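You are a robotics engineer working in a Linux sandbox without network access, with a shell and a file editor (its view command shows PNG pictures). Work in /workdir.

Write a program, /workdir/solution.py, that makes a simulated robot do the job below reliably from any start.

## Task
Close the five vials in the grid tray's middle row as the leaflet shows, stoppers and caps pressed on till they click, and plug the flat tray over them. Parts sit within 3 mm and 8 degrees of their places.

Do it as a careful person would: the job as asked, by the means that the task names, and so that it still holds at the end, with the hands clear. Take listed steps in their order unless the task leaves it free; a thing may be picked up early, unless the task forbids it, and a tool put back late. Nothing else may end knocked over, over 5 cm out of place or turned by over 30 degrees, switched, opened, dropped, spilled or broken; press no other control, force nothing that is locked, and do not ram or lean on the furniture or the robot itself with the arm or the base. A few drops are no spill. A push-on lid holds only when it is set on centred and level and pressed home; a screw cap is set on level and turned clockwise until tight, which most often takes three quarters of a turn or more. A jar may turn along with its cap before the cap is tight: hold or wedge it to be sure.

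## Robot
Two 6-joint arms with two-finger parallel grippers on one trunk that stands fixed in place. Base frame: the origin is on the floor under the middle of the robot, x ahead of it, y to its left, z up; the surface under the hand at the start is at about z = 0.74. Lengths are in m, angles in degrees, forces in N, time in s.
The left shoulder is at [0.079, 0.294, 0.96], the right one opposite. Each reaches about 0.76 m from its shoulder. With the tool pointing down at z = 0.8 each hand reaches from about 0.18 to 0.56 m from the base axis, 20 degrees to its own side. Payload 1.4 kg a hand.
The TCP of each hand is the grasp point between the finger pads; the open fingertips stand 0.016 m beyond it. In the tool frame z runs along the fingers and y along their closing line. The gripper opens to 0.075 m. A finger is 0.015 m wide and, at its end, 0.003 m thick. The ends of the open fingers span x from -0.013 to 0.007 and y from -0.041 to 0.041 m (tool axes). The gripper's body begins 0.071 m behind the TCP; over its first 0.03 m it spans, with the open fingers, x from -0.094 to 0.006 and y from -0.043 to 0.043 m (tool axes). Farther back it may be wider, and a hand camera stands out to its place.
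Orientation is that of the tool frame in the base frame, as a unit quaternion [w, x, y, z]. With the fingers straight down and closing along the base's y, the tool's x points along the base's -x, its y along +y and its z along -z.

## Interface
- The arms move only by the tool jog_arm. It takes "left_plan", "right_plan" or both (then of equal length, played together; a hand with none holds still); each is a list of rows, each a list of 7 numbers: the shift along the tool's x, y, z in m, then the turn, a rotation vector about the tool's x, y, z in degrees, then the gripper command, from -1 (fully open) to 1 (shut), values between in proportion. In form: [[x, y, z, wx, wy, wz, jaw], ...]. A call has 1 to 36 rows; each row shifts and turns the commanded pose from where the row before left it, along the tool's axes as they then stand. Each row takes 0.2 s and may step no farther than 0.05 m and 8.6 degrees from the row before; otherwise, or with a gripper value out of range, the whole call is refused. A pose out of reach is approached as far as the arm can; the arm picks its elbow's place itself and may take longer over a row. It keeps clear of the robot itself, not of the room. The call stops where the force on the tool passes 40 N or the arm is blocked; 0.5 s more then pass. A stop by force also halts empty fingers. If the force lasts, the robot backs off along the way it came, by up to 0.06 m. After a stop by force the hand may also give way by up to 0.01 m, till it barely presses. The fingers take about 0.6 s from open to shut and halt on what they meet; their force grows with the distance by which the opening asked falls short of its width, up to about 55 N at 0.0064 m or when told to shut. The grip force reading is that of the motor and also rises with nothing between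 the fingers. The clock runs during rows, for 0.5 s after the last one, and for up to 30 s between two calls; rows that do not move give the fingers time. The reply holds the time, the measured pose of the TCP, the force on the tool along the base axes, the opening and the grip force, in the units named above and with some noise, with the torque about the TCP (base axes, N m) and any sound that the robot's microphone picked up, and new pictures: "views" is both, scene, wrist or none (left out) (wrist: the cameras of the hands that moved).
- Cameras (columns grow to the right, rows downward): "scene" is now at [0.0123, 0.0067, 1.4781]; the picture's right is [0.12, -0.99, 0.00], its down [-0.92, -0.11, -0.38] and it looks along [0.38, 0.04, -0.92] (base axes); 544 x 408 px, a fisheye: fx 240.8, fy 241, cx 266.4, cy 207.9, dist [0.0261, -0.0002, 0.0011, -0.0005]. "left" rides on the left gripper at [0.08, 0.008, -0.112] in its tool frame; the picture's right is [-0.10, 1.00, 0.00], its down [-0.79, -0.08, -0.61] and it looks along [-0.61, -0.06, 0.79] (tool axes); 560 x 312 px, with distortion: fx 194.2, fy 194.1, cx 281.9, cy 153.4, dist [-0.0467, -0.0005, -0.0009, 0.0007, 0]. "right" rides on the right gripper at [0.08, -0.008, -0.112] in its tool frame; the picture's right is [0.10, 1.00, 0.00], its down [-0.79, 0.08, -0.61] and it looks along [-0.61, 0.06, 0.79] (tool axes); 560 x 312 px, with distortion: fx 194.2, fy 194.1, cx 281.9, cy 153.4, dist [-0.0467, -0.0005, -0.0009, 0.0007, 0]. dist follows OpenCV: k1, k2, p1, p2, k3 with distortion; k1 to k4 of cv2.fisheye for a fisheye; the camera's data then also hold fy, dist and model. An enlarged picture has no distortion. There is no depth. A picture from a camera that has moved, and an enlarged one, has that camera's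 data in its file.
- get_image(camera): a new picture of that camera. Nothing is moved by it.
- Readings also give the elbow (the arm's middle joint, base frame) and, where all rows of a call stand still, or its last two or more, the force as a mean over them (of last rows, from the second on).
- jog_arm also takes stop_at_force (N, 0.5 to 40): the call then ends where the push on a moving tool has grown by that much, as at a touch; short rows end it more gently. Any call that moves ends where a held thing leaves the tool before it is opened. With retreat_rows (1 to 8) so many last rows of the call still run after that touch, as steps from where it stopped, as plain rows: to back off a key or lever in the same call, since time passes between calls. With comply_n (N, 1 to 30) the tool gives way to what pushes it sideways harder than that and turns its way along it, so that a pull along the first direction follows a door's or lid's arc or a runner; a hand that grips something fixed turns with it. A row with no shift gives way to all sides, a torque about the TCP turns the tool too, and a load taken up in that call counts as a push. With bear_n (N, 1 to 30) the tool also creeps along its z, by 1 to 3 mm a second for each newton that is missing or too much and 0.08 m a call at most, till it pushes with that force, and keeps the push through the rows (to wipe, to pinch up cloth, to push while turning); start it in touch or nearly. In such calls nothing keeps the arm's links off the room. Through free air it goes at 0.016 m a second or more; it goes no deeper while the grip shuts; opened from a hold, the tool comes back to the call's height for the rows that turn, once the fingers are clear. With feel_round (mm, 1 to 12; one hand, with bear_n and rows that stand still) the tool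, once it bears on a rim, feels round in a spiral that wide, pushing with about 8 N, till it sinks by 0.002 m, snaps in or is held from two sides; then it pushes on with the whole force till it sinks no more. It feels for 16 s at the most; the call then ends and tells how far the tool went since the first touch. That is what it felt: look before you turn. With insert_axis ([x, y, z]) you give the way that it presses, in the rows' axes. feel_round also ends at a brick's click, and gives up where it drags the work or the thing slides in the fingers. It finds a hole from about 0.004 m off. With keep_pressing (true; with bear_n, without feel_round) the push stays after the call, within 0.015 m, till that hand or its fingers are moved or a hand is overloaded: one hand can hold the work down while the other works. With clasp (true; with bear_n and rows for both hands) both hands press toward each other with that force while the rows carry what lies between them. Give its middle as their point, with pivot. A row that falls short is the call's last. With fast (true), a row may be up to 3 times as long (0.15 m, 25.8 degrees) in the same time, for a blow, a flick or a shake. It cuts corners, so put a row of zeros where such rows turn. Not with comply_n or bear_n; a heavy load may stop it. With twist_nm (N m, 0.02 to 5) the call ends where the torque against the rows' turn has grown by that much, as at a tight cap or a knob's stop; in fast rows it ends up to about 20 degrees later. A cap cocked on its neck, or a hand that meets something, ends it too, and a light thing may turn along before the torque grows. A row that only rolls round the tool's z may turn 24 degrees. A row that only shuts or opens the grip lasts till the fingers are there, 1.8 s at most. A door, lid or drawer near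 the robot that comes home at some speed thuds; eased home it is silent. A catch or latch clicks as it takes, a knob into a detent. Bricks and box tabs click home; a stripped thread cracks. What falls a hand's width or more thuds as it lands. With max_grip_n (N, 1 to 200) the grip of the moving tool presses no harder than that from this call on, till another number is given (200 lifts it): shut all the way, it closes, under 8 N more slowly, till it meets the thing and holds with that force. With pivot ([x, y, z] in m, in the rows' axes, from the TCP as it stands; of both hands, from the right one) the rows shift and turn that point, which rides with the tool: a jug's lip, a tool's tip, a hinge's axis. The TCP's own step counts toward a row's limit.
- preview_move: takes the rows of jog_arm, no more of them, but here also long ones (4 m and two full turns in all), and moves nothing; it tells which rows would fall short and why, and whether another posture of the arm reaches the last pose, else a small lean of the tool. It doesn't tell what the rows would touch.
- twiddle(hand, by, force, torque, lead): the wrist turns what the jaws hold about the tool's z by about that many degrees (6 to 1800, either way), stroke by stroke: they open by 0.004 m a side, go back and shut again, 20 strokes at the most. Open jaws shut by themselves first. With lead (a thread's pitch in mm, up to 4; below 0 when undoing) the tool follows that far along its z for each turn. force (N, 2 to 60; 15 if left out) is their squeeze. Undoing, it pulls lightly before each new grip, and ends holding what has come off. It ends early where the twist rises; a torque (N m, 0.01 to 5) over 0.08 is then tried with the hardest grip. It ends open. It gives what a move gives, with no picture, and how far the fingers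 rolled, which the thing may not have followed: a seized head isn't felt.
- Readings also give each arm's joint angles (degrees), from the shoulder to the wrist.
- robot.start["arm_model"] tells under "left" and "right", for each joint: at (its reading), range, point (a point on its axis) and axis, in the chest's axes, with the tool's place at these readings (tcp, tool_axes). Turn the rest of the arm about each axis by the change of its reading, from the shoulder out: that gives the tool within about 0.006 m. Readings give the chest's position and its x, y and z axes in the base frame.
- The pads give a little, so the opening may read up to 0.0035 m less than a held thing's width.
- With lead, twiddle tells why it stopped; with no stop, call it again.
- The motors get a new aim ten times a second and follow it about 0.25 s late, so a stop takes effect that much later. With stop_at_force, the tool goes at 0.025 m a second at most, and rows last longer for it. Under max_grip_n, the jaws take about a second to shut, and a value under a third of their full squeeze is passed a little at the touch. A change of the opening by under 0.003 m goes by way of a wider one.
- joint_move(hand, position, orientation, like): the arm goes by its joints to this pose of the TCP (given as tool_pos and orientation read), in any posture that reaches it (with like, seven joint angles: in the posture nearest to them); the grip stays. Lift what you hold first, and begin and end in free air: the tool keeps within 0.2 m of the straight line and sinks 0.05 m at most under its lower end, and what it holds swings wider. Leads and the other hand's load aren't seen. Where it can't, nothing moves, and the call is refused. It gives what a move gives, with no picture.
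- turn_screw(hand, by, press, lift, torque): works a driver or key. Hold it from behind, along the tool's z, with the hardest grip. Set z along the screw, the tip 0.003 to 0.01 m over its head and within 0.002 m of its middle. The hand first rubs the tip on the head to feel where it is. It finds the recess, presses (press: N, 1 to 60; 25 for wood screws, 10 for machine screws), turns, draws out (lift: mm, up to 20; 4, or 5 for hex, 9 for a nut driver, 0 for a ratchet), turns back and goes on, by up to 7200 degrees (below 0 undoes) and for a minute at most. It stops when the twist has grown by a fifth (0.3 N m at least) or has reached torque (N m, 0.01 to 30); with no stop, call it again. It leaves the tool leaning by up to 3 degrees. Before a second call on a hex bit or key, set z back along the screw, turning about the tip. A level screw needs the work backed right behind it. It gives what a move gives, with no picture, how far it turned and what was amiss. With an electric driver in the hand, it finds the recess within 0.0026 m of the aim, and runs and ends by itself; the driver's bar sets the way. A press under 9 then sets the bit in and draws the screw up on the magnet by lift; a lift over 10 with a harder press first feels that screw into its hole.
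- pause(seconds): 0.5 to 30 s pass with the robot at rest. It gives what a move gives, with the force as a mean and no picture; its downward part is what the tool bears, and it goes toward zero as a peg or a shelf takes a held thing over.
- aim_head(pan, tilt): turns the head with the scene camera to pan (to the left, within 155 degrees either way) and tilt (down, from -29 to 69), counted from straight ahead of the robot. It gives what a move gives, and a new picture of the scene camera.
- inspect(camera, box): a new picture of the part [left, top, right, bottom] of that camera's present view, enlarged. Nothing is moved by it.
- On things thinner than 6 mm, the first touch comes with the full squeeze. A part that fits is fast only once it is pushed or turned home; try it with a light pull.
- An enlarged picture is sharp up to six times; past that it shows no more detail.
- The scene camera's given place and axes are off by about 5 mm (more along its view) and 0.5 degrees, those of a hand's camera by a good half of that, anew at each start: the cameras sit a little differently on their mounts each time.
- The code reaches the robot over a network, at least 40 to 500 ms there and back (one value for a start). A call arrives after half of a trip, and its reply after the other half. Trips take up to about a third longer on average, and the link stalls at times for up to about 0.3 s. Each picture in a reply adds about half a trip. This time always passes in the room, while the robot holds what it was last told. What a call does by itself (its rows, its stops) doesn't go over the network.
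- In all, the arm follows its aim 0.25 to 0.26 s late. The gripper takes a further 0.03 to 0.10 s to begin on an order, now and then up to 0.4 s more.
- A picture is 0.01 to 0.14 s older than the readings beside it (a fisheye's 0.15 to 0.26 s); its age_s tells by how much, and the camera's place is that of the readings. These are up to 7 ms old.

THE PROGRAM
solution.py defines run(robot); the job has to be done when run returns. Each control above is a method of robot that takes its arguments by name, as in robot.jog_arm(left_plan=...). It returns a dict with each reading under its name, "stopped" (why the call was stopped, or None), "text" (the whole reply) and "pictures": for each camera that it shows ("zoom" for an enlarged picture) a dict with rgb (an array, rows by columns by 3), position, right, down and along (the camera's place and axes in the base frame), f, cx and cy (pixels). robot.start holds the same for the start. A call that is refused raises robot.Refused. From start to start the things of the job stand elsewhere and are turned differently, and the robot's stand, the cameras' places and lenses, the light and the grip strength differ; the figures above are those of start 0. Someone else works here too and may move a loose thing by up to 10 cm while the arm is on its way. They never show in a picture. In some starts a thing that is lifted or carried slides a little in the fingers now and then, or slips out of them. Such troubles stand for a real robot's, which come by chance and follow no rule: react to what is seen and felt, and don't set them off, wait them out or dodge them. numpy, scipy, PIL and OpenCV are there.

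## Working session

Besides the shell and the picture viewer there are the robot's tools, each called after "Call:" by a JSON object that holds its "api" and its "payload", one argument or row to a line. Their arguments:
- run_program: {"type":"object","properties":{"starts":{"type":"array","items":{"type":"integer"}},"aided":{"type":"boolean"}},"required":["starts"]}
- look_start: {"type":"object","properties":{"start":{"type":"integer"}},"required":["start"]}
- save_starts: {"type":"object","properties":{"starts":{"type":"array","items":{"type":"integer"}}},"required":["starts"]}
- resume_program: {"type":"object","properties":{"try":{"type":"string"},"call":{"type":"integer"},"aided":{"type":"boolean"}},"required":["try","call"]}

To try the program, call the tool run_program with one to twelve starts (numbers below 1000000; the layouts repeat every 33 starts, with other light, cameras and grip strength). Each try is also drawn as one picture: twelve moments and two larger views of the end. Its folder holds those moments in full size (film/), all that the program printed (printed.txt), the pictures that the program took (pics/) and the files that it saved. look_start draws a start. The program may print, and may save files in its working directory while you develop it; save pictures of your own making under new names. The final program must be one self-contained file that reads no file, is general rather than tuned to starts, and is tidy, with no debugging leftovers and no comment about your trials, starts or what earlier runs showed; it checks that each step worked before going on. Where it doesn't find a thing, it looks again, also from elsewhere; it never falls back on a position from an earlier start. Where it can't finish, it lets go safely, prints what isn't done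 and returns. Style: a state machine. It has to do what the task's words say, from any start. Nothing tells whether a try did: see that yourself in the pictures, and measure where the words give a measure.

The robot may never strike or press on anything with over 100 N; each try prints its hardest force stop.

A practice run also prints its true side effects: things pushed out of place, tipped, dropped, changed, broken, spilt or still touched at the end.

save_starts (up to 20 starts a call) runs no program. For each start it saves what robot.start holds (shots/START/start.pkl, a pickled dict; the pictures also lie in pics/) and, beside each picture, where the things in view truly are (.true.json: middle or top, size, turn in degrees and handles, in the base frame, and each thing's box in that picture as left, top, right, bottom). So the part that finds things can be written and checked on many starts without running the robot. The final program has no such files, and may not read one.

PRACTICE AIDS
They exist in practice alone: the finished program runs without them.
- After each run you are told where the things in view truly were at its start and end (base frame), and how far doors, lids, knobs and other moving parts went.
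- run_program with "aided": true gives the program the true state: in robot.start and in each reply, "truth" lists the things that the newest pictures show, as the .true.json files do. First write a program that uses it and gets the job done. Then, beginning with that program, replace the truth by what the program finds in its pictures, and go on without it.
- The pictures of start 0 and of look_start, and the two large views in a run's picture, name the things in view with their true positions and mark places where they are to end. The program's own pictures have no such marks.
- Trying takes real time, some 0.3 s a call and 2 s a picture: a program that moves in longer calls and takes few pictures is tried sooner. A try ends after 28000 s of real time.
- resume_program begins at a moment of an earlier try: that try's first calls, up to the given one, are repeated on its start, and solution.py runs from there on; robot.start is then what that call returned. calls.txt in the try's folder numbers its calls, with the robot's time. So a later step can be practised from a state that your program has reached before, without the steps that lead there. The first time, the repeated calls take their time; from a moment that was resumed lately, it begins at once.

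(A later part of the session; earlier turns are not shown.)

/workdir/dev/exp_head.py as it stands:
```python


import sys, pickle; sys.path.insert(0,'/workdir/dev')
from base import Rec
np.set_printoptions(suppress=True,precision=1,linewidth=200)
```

```bash
cd /workdir && wc -l src/* dev/*.py && cat dev/build.sh && cat src/10_geometry.py
```

```text
   407 src/10_geometry.py
   120 src/20_models.py
   102 src/25_kinds.py
   250 src/27_survey.py
   220 src/30_arm.py
   177 src/40_planning.py
   100 src/50_handling.py
   281 src/60_job.py
   117 dev/base.py
    24 dev/c1.py
    11 dev/c2.py
    24 dev/e1.py
     6 dev/e2.py
    28 dev/e3.py
    10 dev/e4.py
    63 dev/e_common.py
     9 dev/e_res.py
     9 dev/ed.py
    22 dev/env.py
     5 dev/exp_head.py
    15 dev/mont.py
   186 dev/old_arm.py
    13 dev/plot.py
    14 dev/retries.py
    12 dev/show.py
    23 dev/smoke.py
    19 dev/snaps.py
    32 dev/t1.py
    17 dev/t10.py
    38 dev/t11.py
    12 dev/t12.py
    13 dev/t13.py
     8 dev/t14.py
    13 dev/t15.py
    21 dev/t16.py
    15 dev/t17.py
    14 dev/t18.py
    19 dev/t19.py
    20 dev/t2.py
    39 dev/t20.py
    18 dev/t21.py
    33 dev/t22.py
    27 dev/t3.py
    11 dev/t4.py
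    29 dev/t5.py
    22 dev/t6.py
    43 dev/t7.py
    29 dev/t8.py
    12 dev/t9.py
    82 dev/trace.py
    48 dev/trayfit.py
  2882 total
#!/bin/bash
cd /workdir; cat src/*.py > solution.py
if [ -n "$1" ]; then cat dev/exp_head.py "$@" >> solution.py; fi
python3 -m py_compile solution.py
"""Closes five vials in the grid tray's middle row and plugs the cover tray over them."""
import itertools
import re
from collections import namedtuple
from dataclasses import dataclass
from enum import Enum
from functools import partial

import cv2
import numpy as np
from scipy.ndimage import map_coordinates, minimum_filter1d
from scipy.optimize import linear_sum_assignment
from scipy.spatial.transform import Rotation

MM = 1e-3
DEG = np.pi / 180
X, Y, Z = np.eye(3)
TABLE = 0.74


class Trouble(Exception):
    """A step did not work out as expected."""


# ---------------------------------------------------------------- geometry

def norm(v):
    return np.linalg.norm(v, axis=-1)


def unit(v):
    return v / (norm(v)[..., None] + 1e-12)


def wrap(angle, period=2 * np.pi):
    return (angle + period / 2) % period - period / 2


def bearing(v):
    return np.arctan2(v[..., 1], v[..., 0])


def turn(rotvec):
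    return Rotation.from_rotvec(np.array(rotvec).reshape(-1, 3)).as_matrix().reshape(np.shape(rotvec) + (3,))


def turn_of(matrix):
    return Rotation.from_matrix(matrix.reshape(-1, 3, 3)).as_rotvec().reshape(matrix.shape[:-1])


def combinations(*values):
    """One flat array for each list of values; together they run through every combination."""
    return [each.ravel() for each in np.meshgrid(*values, indexing="ij")]


def circle(count):
    angle = (np.arange(count) + 0.5) * 2 * np.pi / count
    return np.c_[np.cos(angle), np.sin(angle), np.zeros(count)]


def beyond(a, b):
    """The signed distance from a body that is bounded by two surfaces at right angles, given those from each."""
    return np.where((a > 0) & (b > 0), np.hypot(a, b), np.maximum(a, b))


class Pose:
    """A rigid placement, or an array of them; calling it carries points from its own frame to the outer one."""

    def __init__(self, p=(0.0, 0.0, 0.0), R=np.eye(3)):
        count = np.broadcast_shapes(np.shape(p)[:-1], np.shape(R)[:-2])
        self.p, self.R = np.zeros(count + (3,)) + p, np.zeros(count + (3, 3)) + R

    @staticmethod
    def stack(poses):
        return Pose(np.concatenate([pose.p.reshape(-1, 3) for pose in poses]),
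                    np.concatenate([pose.R.reshape(-1, 3, 3) for pose in poses]))

    def __call__(self, points):
        return points @ self.R.swapaxes(-1, -2) + (self.p if np.ndim(points) == 1 else self.p[..., None, :])

    def __matmul__(self, other):
        return Pose((self.R @ other.p[..., None])[..., 0] + self.p, self.R @ other.R)

    def __add__(self, shift):
        return Pose(self.p + shift, self.R)

    def __getitem__(self, index):
        return Pose(self.p[index], self.R[index])

    def __len__(self):
        return len(self.p)

    @property
    def inverse(self):
        return Pose(R=self.R.swapaxes(-1, -2)) @ Pose(-self.p)

    @property
    def axis(self):
        return self.R[..., 2]

    @property
    def tilt(self):
        return np.arccos(np.clip(self.R[..., 2, 2], -1, 1))

    def stepped(self, step):
        return Pose(self.p + step[..., :3], turn(step[..., 3:]) @ self.R)

    def step_to(self, other):
        return np.concatenate([other.p - self.p, turn_of(other.R @ self.R.swapaxes(-1, -2))], -1)


def spun(axis, angle):
    return Pose(R=turn(np.multiply.outer(angle, axis)))


def leaning(heading, pitch):
    """The tool with a level closing line and the fingers `pitch` off straight down, toward `heading`."""
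    return spun(Z, heading) @ spun(Y, np.pi - pitch)


def robust_fit(residual, x, spread, scale, rounds=3):
    """Gauss-Newton with Cauchy weights and a zero-mean prior of the given spread."""
    for _ in range(rounds):
        r = residual(x)
        jacobian = np.stack([(residual(x + 1e-6 * e) - r) / 1e-6 for e in np.eye(len(x))], 1)
        weighted = jacobian.T / (scale ** 2 + r ** 2)
        x = x - np.linalg.solve(weighted @ jacobian + np.diag(spread ** -2.0), weighted @ r + x / spread ** 2)
    return x


# ---------------------------------------------------------------- pictures

class View:
    """A picture with its lens and the pose (right, down, along) of its camera."""

    def __init__(self, picture, pose=None):
        self.rgb = np.asarray(picture["rgb"], np.float32)
        self.size = np.array(self.rgb.shape[1::-1])
        self.focal = np.array([picture["f"], picture.get("fy", picture["f"])])
        self.centre = np.array([picture["cx"], picture["cy"]]) - 0.5
        self.model = picture.get("model")
        self.dist = np.array(picture.get("dist", ()), float)
        u, _, v = np.linalg.svd(np.array([picture[axis] for axis in ("right", "down", "along")]).T)
        self.pose = Pose(picture["position"], u @ v) if pose is None else pose
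        self.clear = np.pad(np.ones(self.size[::-1] - 6, np.uint8), 3)
        self.tool = None

    def pixels(self, flat):
        """Pixels of points on the camera's plane at unit depth."""
        k, r2 = self.dist, (flat ** 2).sum(-1, keepdims=True)
        if self.model == "fisheye":
            r = np.sqrt(r2) + 1e-12
            a = np.arctan(r)
            flat = flat * a / r * (1 + k[0] * a ** 2 + k[1] * a ** 4 + k[2] * a ** 6 + k[3] * a ** 8)
        elif len(k):
            r2 = np.minimum(r2, 5.0)
            skew = k[[3, 2]]
            flat = flat * (1 + k[0] * r2 + k[1] * r2 ** 2 + k[4] * r2 ** 3 + 2 * (flat @ skew)[..., None]) + skew * r2
        return self.centre + self.focal * flat

    def flat(self, pixels):
        flat = (np.asarray(pixels, float) - self.centre) / self.focal
        if not len(self.dist):
            return flat
        undistort = cv2.fisheye.undistortPoints if self.model == "fisheye" else cv2.undistortPoints
        return undistort(flat.reshape(-1, 1, 2), np.eye(3), self.dist).reshape(flat.shape)

    def project(self, points):
        local = (np.asarray(points) - self.pose.p) @ self.pose.R
        return self.pixels(local[..., :2] / np.maximum(local[..., 2:], 1e-3))

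    def on_level(self, pixels, height):
        flat = self.flat(pixels)
        rays = np.concatenate([flat, np.ones_like(flat[..., :1])], -1) @ self.pose.R.T
        return self.pose.p + rays * (height - self.pose.p[2]) / rays[..., 2:]

    def shows(self, pixels):
        at = np.clip(pixels + 0.5, 0, self.size - 1).astype(int)
        return self.clear[at[..., 1], at[..., 0]] > 0

    def mask(self, corners, border=0):
        """Leaves the part of the picture that a convex body takes up, and `border` pixels more, out of all matching."""
        hull = cv2.convexHull(self.project(corners).clip(-5000, 5000).round().astype(np.int32))
        cv2.fillConvexPoly(self.clear, hull, 0)
        cv2.polylines(self.clear, [hull], True, 0, 2 * border + 1)

    def hide(self, shape, pose, border=2):
        for block in shape.blocks:
            self.mask(pose(block.points), border)

    def sample(self, points):
        """Colours at a grid of points in the room; zero outside the picture."""
        return cv2.remap(self.rgb, self.project(points).astype(np.float32), None, cv2.INTER_LINEAR)

    def scale_at(self, point):
        """Pixels per metre at a point."""
        return self.focal[0] / max((point - self.pose.p) @ self.pose.R[:, 2], 0.02)

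    def box_around(self, point, radius):
        """The box whose enlargement shows `radius` round the point."""
        local = self.pose.inverse(point)
        middle, half = local[:2] / local[2], radius / local[2]
        wanted = np.r_[middle - half, middle + half]
        box = np.r_[self.pixels(middle) - 5, self.pixels(middle) + 5]
        gain = 0.7 * self.focal[0] / (1 + (middle @ middle + half if self.model == "fisheye" else 0))
        for _ in range(12):
            corners = self.flat(box[[[0, 1], [2, 1], [0, 3], [2, 3]]])
            box += gain * (wanted - np.r_[corners.min(0), corners.max(0)])
            box = np.clip(box, [0, 0, 16, 16], np.r_[self.size - 16, self.size])
        return [int(round(v)) for v in box]


def blueness(rgb):
    return (rgb[..., 2] - rgb[..., 1]) / 100


def darkness(rgb):
    return -np.sqrt(np.maximum(rgb[..., 1], 0) / 30)


def whiteness(rgb):
    return rgb.min(-1) / 150


def greyness(rgb):
    return 4 * (rgb[..., 0] - rgb[..., 1]) / (rgb[..., 1] + 30)


def colours(rgb):
    """Brightness and two hues, for glass, whose edges may go either way."""
    red, green, blue = np.moveaxis(np.log(np.maximum(rgb, 0) + 20), -1, 0)
    return np.dstack([green, 2 * (red - green), 2 * (blue - green)])


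def find_edges(image, pixels, normals, reach):
    """Along each normal: the offset of the steepest fall (of colour pictures, change) and its size."""
    pace = 0.25 if reach <= 4 else 0.5
    gap = int(round(2 / pace))
    offsets = np.arange(-reach - 1, reach + 1.01, pace)
    at = pixels[:, None] + normals[:, None] * offsets[:, None]
    layers = np.moveaxis(np.atleast_3d(image), 2, 0)
    profiles = np.stack([map_coordinates(layer, [at[..., 1], at[..., 0]], order=1, mode="nearest")
                         for layer in layers], -1)
    fall = profiles[:, :-gap] - profiles[:, gap:]
    fall = fall[..., 0] if len(layers) == 1 else norm(fall)
    offsets = offsets[gap // 2:-gap // 2]
    peak = (fall * (1 - 0.4 * (offsets / reach) ** 2)).argmax(1)
    size = fall[np.arange(len(peak)), peak]
    weight = np.clip(fall - 0.5 * size[:, None], 0, None) * (abs(offsets - offsets[peak, None]) < 2.5) + 1e-9
    return weight @ offsets / weight.sum(1), size


def drawn(view, outline, pose):
    """A model's edge points, their pixels and their outward normals in the picture."""
    eye = pose.inverse(view.pose.p)
    points, outward = outline(eye)
    ahead = (pose(points) - view.pose.p) @ view.pose.axis > 15 * MM
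    points, outward = points[ahead], outward[ahead]
    pixels = view.project(pose(points))
    along = view.project(pose(points + 1e-5 * unit(np.cross(points - eye, outward)))) - pixels
    return points, pixels, unit(np.c_[along[:, 1], -along[:, 0]])


def seek(view, image, outline, guesses, shifts, pace, contrast):
    """The guesses, best first, each moved by that one of the shifts, `pace` apart, at which it meets most edges.

    Guesses count a little less the farther they are turned from the first.
    """
    down, right = np.gradient(np.atleast_3d(cv2.GaussianBlur(image, (0, 0), 0.8)), axis=(0, 1))
    power = 1 if image.ndim == 2 else 2
    fall = ((-right - 1j * down) ** power).sum(2) * view.clear
    fall = (fall / (abs(fall) + (contrast / power ** 2) ** power)).astype(np.complex64)
    fall = cv2.GaussianBlur(fall[..., None].view(np.float32), (0, 0), 0.6 * pace * view.scale_at(guesses.p[0]))
    found = []
    for guess in guesses:
        points, _, normals = (each[::1 + len(each) // 150] for each in drawn(view, outline, guess))
        at = np.clip(view.project(guess(points) + shifts[:, None]) + 0.5, 0, view.size - 1).astype(int)
        scores = (fall.view(np.complex64)[at[..., 1], at[..., 0], 0] @ (normals @ [1, -1j]) ** power).real
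        trust = 1 - 0.04 * np.tanh(norm(guesses[0].step_to(guess)[3:]) / (10 * DEG))
        found.append((trust * scores.max() / max(len(points), 1), guess + shifts[scores.argmax()]))
    return [pose for _, pose in sorted(found, key=lambda each: -each[0])]


def disc(axes, radius, pace):
    """Shifts all over a disc in the plane of the first two axes."""
    steps = np.arange(-(radius // pace), radius // pace + 1) * pace
    shifts = np.stack(combinations(steps, steps), -1)
    return shifts[norm(shifts) <= radius] @ axes[:, :2].T


def both_ways(most, pace):
    """Zero, and then steps to either side."""
    return np.r_[0, np.outer(np.arange(pace, 1.001 * most, pace), [1, -1]).ravel()]


class Match(namedtuple("Match", "pose share count")):
    """A fitted pose, with the share and the number of the model's edge points that the picture bears out."""

    @property
    def merit(self):
        return self.count * self.share


def best_of(matches):
    return max(matches, key=lambda match: match.merit, default=Match(None, 0.0, 0))


def match_edges(view, image, outline, guess, spread, reaches, contrast, axes=np.eye(3), start=None, centre=np.zeros(3)):
    """Moves a model from `guess`, or from `start`, till its edges lie on those of the picture.

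    `outline(eye)` gives edge points and their outward normals in the model's frame. `spread` tells how far
    `guess` may be off along `axes` and about them at the model's `centre`; `reaches` are the rounds' search widths.
    """
    frame, pivot, back = np.kron(np.eye(2), axes), guess @ Pose(centre), Pose(-centre)
    x = np.zeros(6) if start is None else frame.T @ pivot.step_to(start @ Pose(centre))
    scale = view.scale_at(pivot.p)
    share, count = 0.0, 0
    for reach in reaches:
        reach = max(2.0, np.ceil(reach * scale))
        points, pixels, normals = drawn(view, outline, pivot.stepped(frame @ x) @ back)
        keep = view.shows(pixels)
        if keep.sum() < 12:
            return Match(guess, 0.0, 0)
        points, pixels, normals = points[keep] - centre, pixels[keep], normals[keep]
        offset, size = find_edges(image, pixels, normals, reach)
        found, edges = size > contrast, pixels + normals * offset[:, None]

        def residual(trial):
            moved = view.project(pivot.stepped(frame @ trial)(points[found]))
            return ((moved - edges[found]) * normals[found]).sum(1)

        x = robust_fit(residual, x, np.asarray(spread) / 3, reach / 4)
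        count = int((abs(residual(x)) < max(0.8, 0.2 * MM * scale)).sum())
        share = count / len(points)
    return Match(pivot.stepped(frame @ x) @ back, share, count)


class Block:
    """A convex body: a level rectangle grown by the radii of (radius, height) pairs. All are given in mm."""

    def __init__(self, *profile, half=(0, 0), at=(0, 0)):
        radii, heights = np.array(profile, float).T * MM
        ring = circle(64)
        core = (np.r_[at, 0] + np.sign(ring) * np.r_[half, 0]) * MM
        self.points = np.concatenate([core + ring * r + Z * h for r, h in zip(radii, heights)])
        self.centre = np.r_[np.array(at) * MM, heights[[0, -1]].mean()]
        self.half = np.r_[np.array(half) * MM, np.ptp(heights) / 2]
        self.radius = radii.max()

    def distance(self, points):
        dx, dy, dz = np.moveaxis(abs(points - self.centre) - self.half, -1, 0)
        return beyond(beyond(dx, dy) - self.radius, dz)

    def balls(self):
        """Rows (x, y, z, radius) of balls that roughly fill the block."""
        half = np.maximum(self.half - Z * 0.6 * self.radius, 0)
        spans = [c + np.linspace(-h, h, 1 + int(np.ceil(h / (9 * MM)))) for c, h in zip(self.centre, half)]
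        return np.stack(combinations(*spans, self.radius), -1)

    def rim(self, eye):
        """Corners of the silhouette, and the outward normals of the planes through its sides and the eye."""
        across = np.linalg.svd((eye.clip(self.points.min(0), self.points.max(0)) - eye)[None])[2]
        local = (self.points - eye) @ across.T
        corners = self.points[cv2.convexHull((local[:, 1:] / local[:, :1]).astype(np.float32), returnPoints=False)[:, 0]]
        normals = unit(np.cross(corners - eye, np.roll(corners, -1, 0) - corners))
        return corners, normals * np.sign(normals @ (eye - self.centre))[:, None]


class Shape:
    """A union of blocks."""

    def __init__(self, *blocks, pace=0.7 * MM):
        self.blocks, self.pace = blocks, pace
        self.points = np.concatenate([block.points for block in blocks])
        self.centre = (self.points.min(0) + self.points.max(0)) / 2
        self.size = norm(self.points - self.centre).max()
        self.height = self.points[:, 2].max()
        self.balls = np.concatenate([block.balls() for block in blocks])

    def distance(self, points):
        return np.min([block.distance(points) for block in self.blocks], 0)

    def nearest(self, point):
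        return point.clip(self.points.min(0), self.points.max(0))

    def outline(self, eye):
        """Points and normals of the silhouette as seen from `eye`."""
        rims = [block.rim(eye) for block in self.blocks]
        parts = []
        for corners, normals in rims:
            sides = np.roll(corners, -1, 0) - corners
            ends = np.cumsum(norm(sides))
            along = np.arange(self.pace / 2, ends[-1], self.pace)
            side = np.searchsorted(ends, along)
            points = corners[side] + sides[side] + unit(sides[side]) * (along - ends[side])[:, None]
            free = np.all([((points + 0.1 * MM * normals[side] - eye) @ other.T).max(1) > 0 for _, other in rims], 0)
            parts.append((points[free], normals[side[free]]))
        return joined(parts)


def placed(pose, balls):
    centres = pose(balls[:, :3])
    return np.concatenate([centres, np.broadcast_to(balls[:, 3:], centres[..., :1].shape)], -1)


def joined(outlines):
    return tuple(np.concatenate(each) for each in zip(*outlines))
```

```bash
cd /workdir && cat src/20_models.py src/25_kinds.py
```

```text
# ---------------------------------------------------------------- shapes

STOPPER = Shape(Block((5.5, 0), (6.1, 0.7), (6.1, 8.9)), Block((9.35, 8.9), (9.35, 12.2), (8.75, 12.8)))
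CAP = Shape(Block((12.6, 0), (12.6, 12.6), (11.6, 13.7)))
VIAL = Shape(Block((11, 0), (12.4, 1.5), (12.4, 32), (11.5, 35.5), (8, 40)), Block((8, 40), (8, 44)),
             Block((9.5, 44), (10, 44.5), (10, 47.3), (9.3, 48)), pace=MM)
VIAL_LIP = Shape(VIAL.blocks[-1])
CLOSED_VIAL = Shape(Block((13, 0), (13, 40)))
CLOSED_ROW = Shape(Block((14, 0), (14, 40), half=(88, 0)))
POWDER = Shape(Block((10.4, 1.5), (11.2, 2.5), (11.2, 13.2)), pace=MM)

POSTS = [Shape(Block((2.2, 0), (2.8, 0.6), (2.8, 10.3), at=(x, 0)), Block((6, 10.3), (6, 52.4), at=(x, 0)), pace=2 * MM)
         for x in (-122, 122)]
SLAB = Block((4.6, 52.3), (8.1, 53.8), (9.6, 57.3), (9.6, 64), (8.1, 67.5), (4.6, 69), half=(127.4, 17.5))
COVER = Shape(SLAB, *POSTS[0].blocks, *POSTS[1].blocks, pace=3 * MM)
PIN_LENGTH = 10.3 * MM

STAND = Shape(Block((0.5, 0), (0.5, 2), half=(90, 40)),
              *(Block((0.5, 2), (0.5, 57), half=(3.5, 34.5), at=(x, 0)) for x in (-75.5, 75.5)), pace=4 * MM)
COVER_ON_STAND = Pose(4.7 * MM * Z)
LEAFLET = Shape(Block((1, 0), (1, 305), half=(1, 213)), pace=8 * MM)
LEAFLET_LEAN = spun(Y, 30.5 * DEG)
TRUNK = Shape(Block((20, 0), (20, 1020), half=(115, 340)), Block((20, 1020), (20, 1600), half=(90, 120)))

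TRAY = Shape(Block((8, -28), (8, 0), half=(129, 56)))
TRAY_HALF = np.array([137, 64]) * MM
TRAY_TOP = TABLE + 28 * MM
HOLE_PITCH = 44 * MM
HOLE_RADIUS = 13 * MM
HOLES = np.array([[i * HOLE_PITCH, j * 38 * MM, 0] for j in (0, -1, 1) for i in range(-2, 3)])
SOCKETS = np.array([[-122, 0, 0], [122, 0, 0]]) * MM


def straight_edge(a, b, count):
    return np.linspace(a, b, count + 2)[1:-1]


def across_sight(points, tangents, outward, eye):
    """Normals of edges that are square to the line of sight, on the side of `outward`."""
    normals = unit(np.cross(points - eye, tangents))
    return normals * np.sign((normals * outward).sum(-1))[:, None]


def tray_outline(eye):
    """Edges of the grid tray's top face; the normals point from white to dark."""
    out = np.tile(circle(16), (len(HOLES), 1))
    bore = np.repeat(HOLES, 16, 0) + out * HOLE_RADIUS
    chamfer_seen = ((eye - bore) * (Z - out)).sum(1) > 0
    points, normals = [bore + np.where(chamfer_seen[:, None], -Z, out) * MM], [-out]
    for axis, side in itertools.product((0, 1), (-1, 1)):
        normal, along = np.eye(3)[axis] * side, np.eye(3)[1 - axis] * (TRAY_HALF[1 - axis] - 8 * MM)
        middle = normal * (TRAY_HALF[axis] - 0.3 * MM) - Z * 0.3 * MM
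        points.append(straight_edge(middle - along, middle + along, 12 + 14 * axis))
        normals.append(np.tile(normal, (len(points[-1]), 1)))
    points, normals = np.concatenate(points), np.concatenate(normals)
    return points, across_sight(points, np.cross(Z, normals), normals, eye)


# ---------------------------------------------------------------- the hand, in the tool's frame

FULLY_OPEN = 75 * MM
FINGER_PLAY = 14 * MM
FINGER_TIP = 16 * MM
FINGER_FLAT = 6.5 * MM
FINGER_EDGE = np.array([[-21.6, 0, -4], [-9.4, 0, 11], [-4.5, 0, 16],
                        [6.3, 1.2, 16], [6.3, 2.8, 16], [6.5, 4.2, 7], [6.5, 6.2, -4]]) * MM


def finger_flare(back):
    """The x of a finger's flared edge, `back` behind its tip."""
    return np.interp(back, np.array([0, 36, 62, 90]) * MM, np.array([-4.5, -35, -82, -94]) * MM)


def finger_thickness(back):
    return np.interp(back, np.array([0, 33, 66, 90]) * MM, np.array([2.8, 9, 30, 30]) * MM)


def finger_section(opening, side, back, margin=0.0, count=2):
    return np.stack(combinations(np.linspace(finger_flare(back) - margin, FINGER_FLAT + margin, count),
                                 side * (opening / 2 + np.array([-margin, finger_thickness(back) + margin])),
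                                 [FINGER_TIP - back]), -1)


def finger_slabs(opening, margin):
    """Corners of the convex pieces of both fingers."""
    backs = np.array([0, 33, 48, 62, 88]) * MM - margin
    return [np.concatenate([finger_section(opening, side, back, margin) for back in pair])
            for side in (-1, 1) for pair in zip(backs, backs[1:])]


def fingertips_outline(eye):
    parts = []
    for side in (-1, 1):
        corners, out = (FINGER_EDGE + Y * FULLY_OPEN / 2) * [1, side, 1], Y * side
        for first, count, outward in ((0, 20, -out), (1, 12, -out), (3, 6, Z), (4, 14, out), (5, 14, out)):
            a, b = corners[first:first + 2]
            points = straight_edge(a, b, count)
            parts.append((points, across_sight(points, b - a, outward, eye)))
    return joined(parts)


def hand_balls(opening):
    """Balls that stand for the hand; they grow toward the wrist, whose place is less sure."""
    fingers = [finger_section(opening, side, back * MM, count=2 + back // 20)
               for side in (-1, 1) for back in (0, 7, 14, 22, 32, 42, 52, 64, 86)]
    body = np.stack(combinations(np.linspace(-94, 6, 4), np.linspace(-48, 48, 4), [-71, -101]), -1) * MM
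    motors = [[-44, 0, z, 36] for z in (-120, -150, -180)]
    camera = [[x, 0, -122, 12] for x in (10, 30, 50, 70)] + [[88, y, -122, 16] for y in (-8, 8)]
    balls = np.r_[np.pad(np.concatenate(fingers + [body]), ((0, 0), (0, 1))), np.array(motors + camera) * MM]
    balls[:, 3] += MM + 0.025 * norm(balls[:, :3] - Z * FINGER_TIP)
    return balls


def pad_point(pitch, depth):
    """The middle of a leaning pad's level section, `depth` above its lowest corner."""
    pad = np.concatenate([finger_section(0, 0, back, count=60) for back in np.arange(0, 30, 0.25) * MM])
    height = leaning(0, pitch)(pad)[:, 2]
    return pad[abs(height - height.min() - depth) < 0.2 * MM].mean(0)


# ---------------------------------------------------------------- the parts and their grips

Thing = namedtuple("Thing", "shape pose")


class Grips(namedtuple("Grips", "poses widths costs exits")):
    """Arrays: the tool's poses in the part's frame, the widths between the pads, how unwelcome each grip is,
    and the shifts, in the tool's frame, that take the open fingers off the part."""

    @staticmethod
    def of(poses, width, costs, way_off=0 * X):
        return Grips(poses, np.full(len(poses), width), np.zeros(len(poses)) + costs, way_off @ poses.R)

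    def only(self, index):
        return Grips(*(each[index] for each in self))

    def __add__(self, other):
        return Grips(Pose.stack([self.poses, other.poses]), *joined([self[1:], other[1:]]))


def pinching(heading, pitch, depth):
    """Leaning poses of the tool whose pads reach `depth` below the origin."""
    pitches, index = np.unique(np.clip(wrap(pitch, np.pi), -30 * DEG, 50 * DEG), return_inverse=True)
    return leaning(heading, pitch) @ Pose(-np.array([pad_point(each, depth) for each in pitches])[index])


def round_grips(width, height, depth):
    """Grips across a round part, at every slant to its axis; at some 25 degrees the camera shows it best."""
    slants = np.r_[-180:180:5, 42.5, 47.5] * DEG
    costs = np.minimum(((slants - 25 * DEG) / np.where(slants > 25 * DEG, 35 * DEG, 20 * DEG)) ** 2, 2)
    return Grips.of(pinching(0, slants, depth * MM) + Z * height * MM, width * MM, costs)


def cover_grips():
    """Grips on the rim, as one holds a plate; on a post, to turn it over; and across it, from either face."""
    along, depth, angle, roll = combinations(np.arange(-99, 100, 11) * MM, np.array([11, 15]) * MM,
                                             np.arange(20, 161, 10) * DEG, [-np.pi / 2, np.pi / 2])
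    tips = np.c_[along, depth - 27 * MM, np.full(len(along), SLAB.centre[2])]
    grips = Grips.of(leaning(angle, np.pi / 2) @ spun(Z, roll) @ Pose([-MM, 0, -FINGER_TIP]) + tips, 16.5 * MM,
                     (along / (70 * MM)) ** 2 + 0.5 * (depth < 13 * MM), -35 * MM * Y)
    heading, pitch = combinations(np.arange(0, 360, 15) * DEG, np.arange(-30, 61, 10) * DEG)
    grips += Grips.of(spun(X, np.pi) @ pinching(heading, pitch, 14 * MM) + (SOCKETS[0] + Z * 27 * MM), 12 * MM,
                      1 + 0.3 * np.cos(heading) ** 2, -52 * MM * Z)
    along, pitch = combinations(np.arange(-60, 61, 15) * MM, np.arange(-30, 61, 5) * DEG)
    for face, depth in ((Pose(), 10 * MM), (spun(X, np.pi), 5 * MM)):
        grips += Grips.of(face @ pinching(0, pitch, depth) + (SLAB.centre + np.outer(along, X)), 54 * MM,
                          (along / (40 * MM)) ** 2, face(35 * MM * Z))
    grips = grips.only(grips.poses.inverse(COVER.points)[..., 2].min(1) > -0.13)
    for width in np.unique(grips.widths):
        hand, some = hand_balls(width + FINGER_PLAY), grips.widths == width
        gaps = COVER.distance(grips.poses[some](hand[:, :3])) - hand[:, 3]
        grips.costs[some] += np.where(gaps.min(1) > 0, 3 * np.exp(-gaps[:, hand[:, 2] < -0.07].min(1) / (5 * MM)), np.inf)
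    return grips.only(np.isfinite(grips.costs))


@dataclass(eq=False)
class Kind:
    """What the program knows of one kind of part. Heights are those of its foot over the tray's top."""
    name: str
    shape: Shape
    grips: Grips
    feature: object           # gives the picture values that fall across its outline
    contrast: float           # by at least this much
    entry: float              # the height at which it first meets its seat
    home: float               # the height at which it is home
    leeway: float             # how far short of home it is surely in its seat
    rests: tuple              # the tilts, in degrees, at which it may be put on the table
    details: tuple = ()       # shapes whose outlines show within its own
    clicks: bool = False
    feet: tuple = ((0, 0, 0),)
    symmetry: int = 36
    squeeze: float = 30

    @property
    def turns(self):
        return spun(Z, np.arange(self.symmetry) * 2 * np.pi / self.symmetry)

    def outline(self, eye, above=-np.inf):
        points, normals = joined([shape.outline(eye) for shape in (self.shape, *self.details)])
        return points[points[:, 2] > above], normals[points[:, 2] > above]

    def resting(self, tilt):
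        """The part's pose on a surface at the origin, its middle over it."""
        pose = spun(X, tilt * DEG) @ Pose(-self.shape.centre)
        return pose + Z * -pose(self.shape.points)[:, 2].min()

    def way_out(self, tools, exits):
        """The shift that takes open fingers clear of the part: straight up, where the grip has no exit of its own."""
        return (tools.R @ exits[..., None])[..., 0] if exits.any() else Z * (self.shape.height / 2 + 18 * MM)


VIALS = Kind("vial", VIAL, round_grips(24.8, 28.5, 7), colours, 0.03,
             entry=0, home=-16 * MM, leeway=5 * MM, rests=(0,), details=(VIAL_LIP, POWDER))
STOPPERS = Kind("stopper", STOPPER, round_grips(19, 11, 5), darkness, 0.05,
                entry=32 * MM, home=23 * MM, leeway=6.5 * MM, rests=(0, 90), clicks=True)
CAPS = Kind("cap", CAP, round_grips(25.7, 9, 5.5), blueness, 0.06,
            entry=36 * MM, home=25.7 * MM, leeway=2.5 * MM, rests=(0, 90), clicks=True)
COVERS = Kind("cover", COVER, cover_grips(), colours, 0.05,
              entry=0, home=-PIN_LENGTH, leeway=4.5 * MM, rests=(64, 90, 180), feet=tuple(SOCKETS), symmetry=2, squeeze=200)
SMALL_PARTS = (VIALS, STOPPERS, CAPS)
```

```bash
cd /workdir && cat src/27_survey.py
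```

```text
# ---------------------------------------------------------------- finding things on the table

WORKSPACE_MIDDLE = np.array([0.56, -0.03, TABLE])
WORKSPACE_HALF = np.array([0.41, 0.63])


def level_grid(middle, half, pace, height):
    """Points of a level grid; rows run along x, columns along y."""
    xs, ys = (np.arange(m - h, m + h, pace) for m, h in zip(middle, np.broadcast_to(half, 2)))
    return np.stack(np.broadcast_arrays(xs[:, None], ys, height), -1)


def opened(mask, size):
    return cv2.morphologyEx(mask.astype(np.uint8), cv2.MORPH_OPEN, cv2.getStructuringElement(cv2.MORPH_ELLIPSE, (size, size)))


def hole_spots(view, near, radius):
    """Round dark spots of a hole's size on the level of the tray's top."""
    pace = 1.5 * MM
    grid = level_grid(near[:2], radius, pace, TRAY_TOP)
    white = whiteness(view.sample(grid))
    dark = opened(white < 0.82 * cv2.morphologyEx(white, cv2.MORPH_CLOSE, np.ones((27, 27))), 3)
    _, _, stats, middles = cv2.connectedComponentsWithStats(dark)
    area = stats[:, 4] * pace ** 2 / (np.pi * HOLE_RADIUS ** 2)
    fill = stats[:, 4] / stats[:, 2:4].max(1).clip(1) ** 2
    spots = middles[(area > 0.55) & (area < 1.6) & (fill > 0.55)]
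    return grid[0, 0] + np.c_[spots[:, ::-1] * pace, np.zeros(len(spots))]


def tray_guesses(spots, expected, count=8):
    """The placements of the hole grid that explain most spots, each with its pairs (spot, hole)."""
    seen, model = spots[:, 0] + 1j * spots[:, 1], HOLES[:, 0] + 1j * HOLES[:, 1]
    guesses = []
    for a, b in itertools.permutations(seen, 2):
        factor = (b - a) / HOLE_PITCH
        if factor.imag < 0 or not 0.82 < abs(factor) < 1.2:
            continue
        for middle in a - factor * model:
            gaps = abs(seen[:, None] - middle - factor * model)
            near = np.flatnonzero(gaps.min(1) < 10 * MM)
            score = (1 - gaps.min(1)[near] / (20 * MM)).sum() - 10 * abs(middle - complex(*expected[:2]))
            guesses.append((score, middle, np.angle(factor), near, gaps.argmin(1)[near]))
    kept = []
    for _, middle, angle, near, holes in sorted(guesses, key=lambda guess: -guess[0]):
        if len(near) < 4 or len(kept) == count:
            break
        pose = spun(Z, angle) + [middle.real, middle.imag, TRAY_TOP]
        if all(norm(pose(SOCKETS) - other(SOCKETS)).max() > 25 * MM for other, _, _ in kept):
            kept.append((pose, spots[near], HOLES[holes]))
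    return kept


def find_tray(view, near, radius, spread):
    """The best match of the grid tray within `radius` of a point, or None."""
    matches, white = [], whiteness(view.rgb)
    for guess, spots, holes in tray_guesses(hole_spots(view, near, radius + 0.15), near):
        pixels = view.project(spots)
        step = robust_fit(lambda x: (view.project(guess.stepped(x)(holes)) - pixels).ravel(),
                          np.zeros(6), np.asarray(spread), 1.5, 6)
        matches.append(match_edges(view, white, tray_outline, guess, spread,
                                   (3 * MM, 1.5 * MM, 0), 0.08, start=guess.stepped(step)))
    best = best_of(matches)
    return best if best.share > 0.45 and best.count > 70 else None


class TableMap(View):
    """Pictures from one place, redrawn as if the camera looked straight down; later ones replace earlier ones."""
    PACE = 1.25 * MM
    ON_TABLE = np.array([0.03, 0.03, 1e-4, 1e-3, 1e-3, 0.2])

    def __init__(self, views, middle, half):
        grid = level_grid(middle, half, self.PACE, TABLE)
        rgb, seen = views[0].sample(grid), views[0].shows(views[0].project(grid))
        coarse = rgb.copy()
        for view in views[1:]:
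            part = view.shows(view.project(grid))
            fine = view.sample(grid)[part]
            rgb[part] = fine * np.median((coarse[part][::7] + 1) / (fine[::7] + 1), 0)
        eye = views[0].pose.p
        cy, cx, f = (eye - grid[0, 0]) / self.PACE + [0.5, 0.5, 0]
        super().__init__({"rgb": rgb, "f": f, "cx": cx, "cy": cy, "position": eye, "right": Y, "down": X, "along": -Z})
        self.grid = grid
        self.clear &= seen
        self.compare_with_table()

    def compare_with_table(self):
        """Gives each pixel its colour relative to the bare table near it, and marks what is not table."""
        logs = np.log(cv2.GaussianBlur(self.rgb, (0, 0), 0.8) + 8)
        green = (logs[..., 1] - logs[..., 0] > 0.08) & (logs[..., 1] > logs[..., 2] - 0.1) & (self.clear > 0)
        table = np.median(logs[green][::11], 0) if green.sum() > 500 else np.zeros(3)
        for _ in range(2):
            self.light = (logs - table)[..., 1]
            self.red, _, self.blue = np.moveaxis(logs - table, 2, 0) - self.light
            bare = (np.hypot(self.red, self.blue) < 0.12) & (self.light > -0.6) & (self.clear > 0)
            sums = cv2.resize(np.dstack([logs, bare]) * bare[..., None], None, fx=1 / 8, fy=1 / 8, interpolation=cv2.INTER_AREA)
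            sums = cv2.GaussianBlur(sums, (0, 0), 5) + 0.01 * sums.mean((0, 1)) + 1e-9
            table = cv2.resize(sums[..., :3] / sums[..., 3:], bare.shape[::-1])
        self.bare = opened(bare, 3) > 0
        self.top = np.zeros_like(self.clear)
        for patch in sorted(self.patches(opened(bare, 9), 0.01), key=len)[-1:]:
            cv2.fillConvexPoly(self.top, cv2.convexHull(patch.astype(np.int32)), 1)

    def patches(self, mask, least, most=np.inf):
        """Pixels of the connected parts of a mask whose areas lie between the bounds."""
        _, labels, stats, _ = cv2.connectedComponentsWithStats(mask.astype(np.uint8) & self.clear)
        return [np.argwhere(labels[top:top + height, left:left + width] == label)[:, ::-1] + [left, top]
                for label, (left, top, width, height, area) in enumerate(stats)
                if label and least < area * self.PACE ** 2 < most]

    def find_cover(self, white):
        """Tries the cover upright, on either side and upside down on every long white patch."""
        image, matches = greyness(self.rgb) + self.light, []
        for patch in self.patches(opened((self.light + self.red > white - 0.25) & ~self.bare, 5) & self.top, 15e-4, 0.03):
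            middle, sides, angle = cv2.minAreaRect(patch.astype(np.float32))
            yaw = -angle * DEG + (np.pi / 2 if sides[0] > sides[1] else 0)
            for tilt, lift in ((0, 4 * MM), (90, 0), (-90, 0), (180, 0), (165, 0), (-165, 0)) if max(sides) * self.PACE > 0.2 else ():
                pose = spun(Z, yaw) @ COVERS.resting(tilt) + Z * (TABLE + lift)
                face = np.r_[pose(SLAB.centre)[:2], pose(SLAB.points)[:, 2].max() - 6 * MM]
                guess = pose + (self.on_level(middle, face[2]) - face)
                matches.append(match_edges(self, image, COVER.outline, guess, [0.03, 0.03, 3 * MM, 0.08, 0.08, 0.1],
                                           (10 * MM, 5 * MM, 3 * MM, 0), 0.15, centre=COVER.centre))
        best = best_of(matches)
        return best.pose if best.share > 0.4 else None

    def find_stand(self, cover):
        """The cover's stand: under the cover, or wherever much is left unexplained."""
        image = greyness(self.rgb)
        rest = cv2.distanceTransform(1 - opened(~self.bare & self.clear & self.top, 7), cv2.DIST_L2, 3) * self.PACE
        places = self.grid[::3, ::3][(opened(~self.bare, 25) & self.top & (rest < 45 * MM))[::3, ::3] > 0]
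        guesses = seek(self, image, STAND.outline, Pose(places[:1]), places - places[0], 5 * MM, 0.05) if len(places) else []
        if cover is not None:
            beneath = Pose([[*cover(SLAB.centre)[:2], TABLE]])
            guesses += seek(self, image, STAND.outline, beneath, disc(np.eye(3), 30 * MM, 3 * MM), 4 * MM, 0.05)
        matches = [match_edges(self, image, STAND.outline, guess, self.ON_TABLE / 3, (6 * MM, 3 * MM, 0), 0.12)
                   for guess in guesses]
        return best_of(match for match in matches if match.share > 0.4 and match.count > 20).pose

    def value(self, image, points):
        at = np.clip(self.project(points) + 0.5, 0, self.size - 1).astype(int)
        return image[at[..., 1], at[..., 0]]

    def find_parts(self):
        near_top = cv2.dilate(self.top, np.ones((9, 9)))
        grey = (abs(self.red - 0.26) < 0.13) & (abs(self.blue - 0.09) < 0.17)
        marks = ((CAPS, self.blue > 0.45, 350, 1000, 7), (VIALS, grey & (self.light > -0.08), 170, 800, 13),
                 (STOPPERS, grey & (self.light < -0.5), 170, 520, 9))
        things = []
        for kind, mask, least, most, height in marks:
            image = kind.feature(self.rgb)
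            for patch in self.patches(opened(mask & self.clear, 7) & near_top, least * MM ** 2, most * MM ** 2):
                guess = Pose(self.on_level(patch.mean(0), TABLE + height * MM) - Z * height * MM)
                match = match_edges(self, image, kind.shape.outline, guess, self.ON_TABLE * [1, 1, 1, 1, 1, 1e-3],
                                    (4 * MM, 0), 2 * kind.contrast)
                if match.share > 0.57:
                    things.append(Thing(kind.shape, match.pose))
                    self.hide(*things[-1], 3)
        return things

    def find_clutter(self):
        """Upright cylinders round all that is neither table nor a known thing, and tall boxes for the large."""
        things, eye = [], self.pose.p
        for patch in self.patches(opened(~self.bare & self.clear & self.top, 7), 2.5e-4):
            points = self.on_level(patch, TABLE)
            frame = spun(Z, bearing(points.mean(0) - eye)) + [*eye[:2], TABLE]
            local = frame.inverse(points)
            (near, right, _), (far, left, _) = local.min(0), local.max(0)
            radius = (left - right) / 2
            if radius < 55 * MM:
                height = max(1.3 * (far - near - 2 * radius) / far * (eye[2] - TABLE), 10 * MM) + 6 * MM
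                block = Block((radius / MM + 2, 0), (radius / MM + 2, height / MM))
                things.append(Thing(Shape(block), frame @ Pose([near + radius, left - radius, 0])))
            else:
                half = np.ptp(points, axis=0) / 2
                block = Block((1, 0), (1, min(2 * half.max() / MM, 280)), half=half[:2] / MM)
                things.append(Thing(Shape(block), Pose(points.min(0) + half)))
        return things


def find_leaflet(view, tray):
    """The board that stands behind the tray, or None."""
    image = whiteness(view.rgb)
    guesses = spun(Z, both_ways(15 * DEG, 3 * DEG)) @ LEAFLET_LEAN + [tray.p[0] + 0.13, tray.p[1], TABLE]
    guess = seek(view, image, LEAFLET.outline, guesses, disc(np.eye(3), 0.22, 7 * MM), 9 * MM, 0.05)[0]
    match = match_edges(view, image, LEAFLET.outline, guess, TableMap.ON_TABLE, (20 * MM, 10 * MM, 0), 0.08)
    return match.pose if match.share > 0.35 else None


class Head:
    """The head camera, which always looks down on the table in the same way."""

    def __init__(self, robot):
        self.robot, self.whole, self.pose = robot, None, None

    def overview(self):
        """The whole picture, and enlarged tiles of the table."""
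        self.whole = View(self.robot.aim_head(pan=0, tilt=66)["pictures"]["scene"])
        self.pose = self.whole.pose
        return [self.whole] + [self.look_at(WORKSPACE_MIDDLE + [x, y, 0], 0.21)
                               for x in (-0.19, 0.12) for y in (0.36, 0.01, -0.34)]

    def look_at(self, point, radius):
        reply = self.robot.inspect(camera="scene", box=self.whole.box_around(point, radius))
        return View(reply["pictures"]["zoom"], self.pose)

    def look_over(self, tray):
        return self.look_at(tray(Z * 50 * MM), 0.175)

    def register(self, tray):
        """Corrects the camera's pose by the grid tray, which now holds all its vials."""
        view = self.look_over(tray)
        view.hide(CLOSED_ROW, tray)
        self.pose = tray @ sight_tray(view, tray).inverse @ view.pose


class Scene:
    """What stands on the table, as the head camera shows it. `stacks` counts the parts on each of the five seats."""

    def __init__(self, views, stacks):
        self.map = chart = TableMap(views, WORKSPACE_MIDDLE, WORKSPACE_HALF)
        self.things = [Thing(TRUNK, Pose())]
        match = find_tray(chart, WORKSPACE_MIDDLE, 0.25, chart.ON_TABLE)
        if match is None:
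            raise Trouble("the grid tray is not to be seen")
        self.tray = match.pose
        white = np.median(chart.value(chart.light + chart.red, self.tray((HOLES[1:5] + HOLES[5:9]) / 2)))
        self.add(TRAY, self.tray)
        for seat in np.flatnonzero(stacks):
            self.add(CLOSED_VIAL, self.tray @ Pose(HOLES[seat]))
        views[0].hide(TRAY, self.tray, 0)
        self.add(LEAFLET, find_leaflet(views[0], self.tray), 4)
        cover = chart.find_cover(white)
        self.add(COVER, cover)
        self.add(STAND, chart.find_stand(cover))
        self.things += chart.find_parts()
        self.things += chart.find_clutter()

    def add(self, shape, pose, border=2):
        if pose is not None:
            self.things.append(Thing(shape, pose))
            self.map.hide(shape, pose, border)

    def loose(self, kind):
        return [thing.pose for thing in self.things if thing.shape is kind.shape]

    def without(self, point):
        """All things but the part that stands at that point, or the vial under it."""
        return [thing for thing in self.things
                if norm(thing.pose(Z * 25 * MM * (thing.shape is CLOSED_VIAL)) - point) > 4 * MM or thing.shape is STAND]
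```

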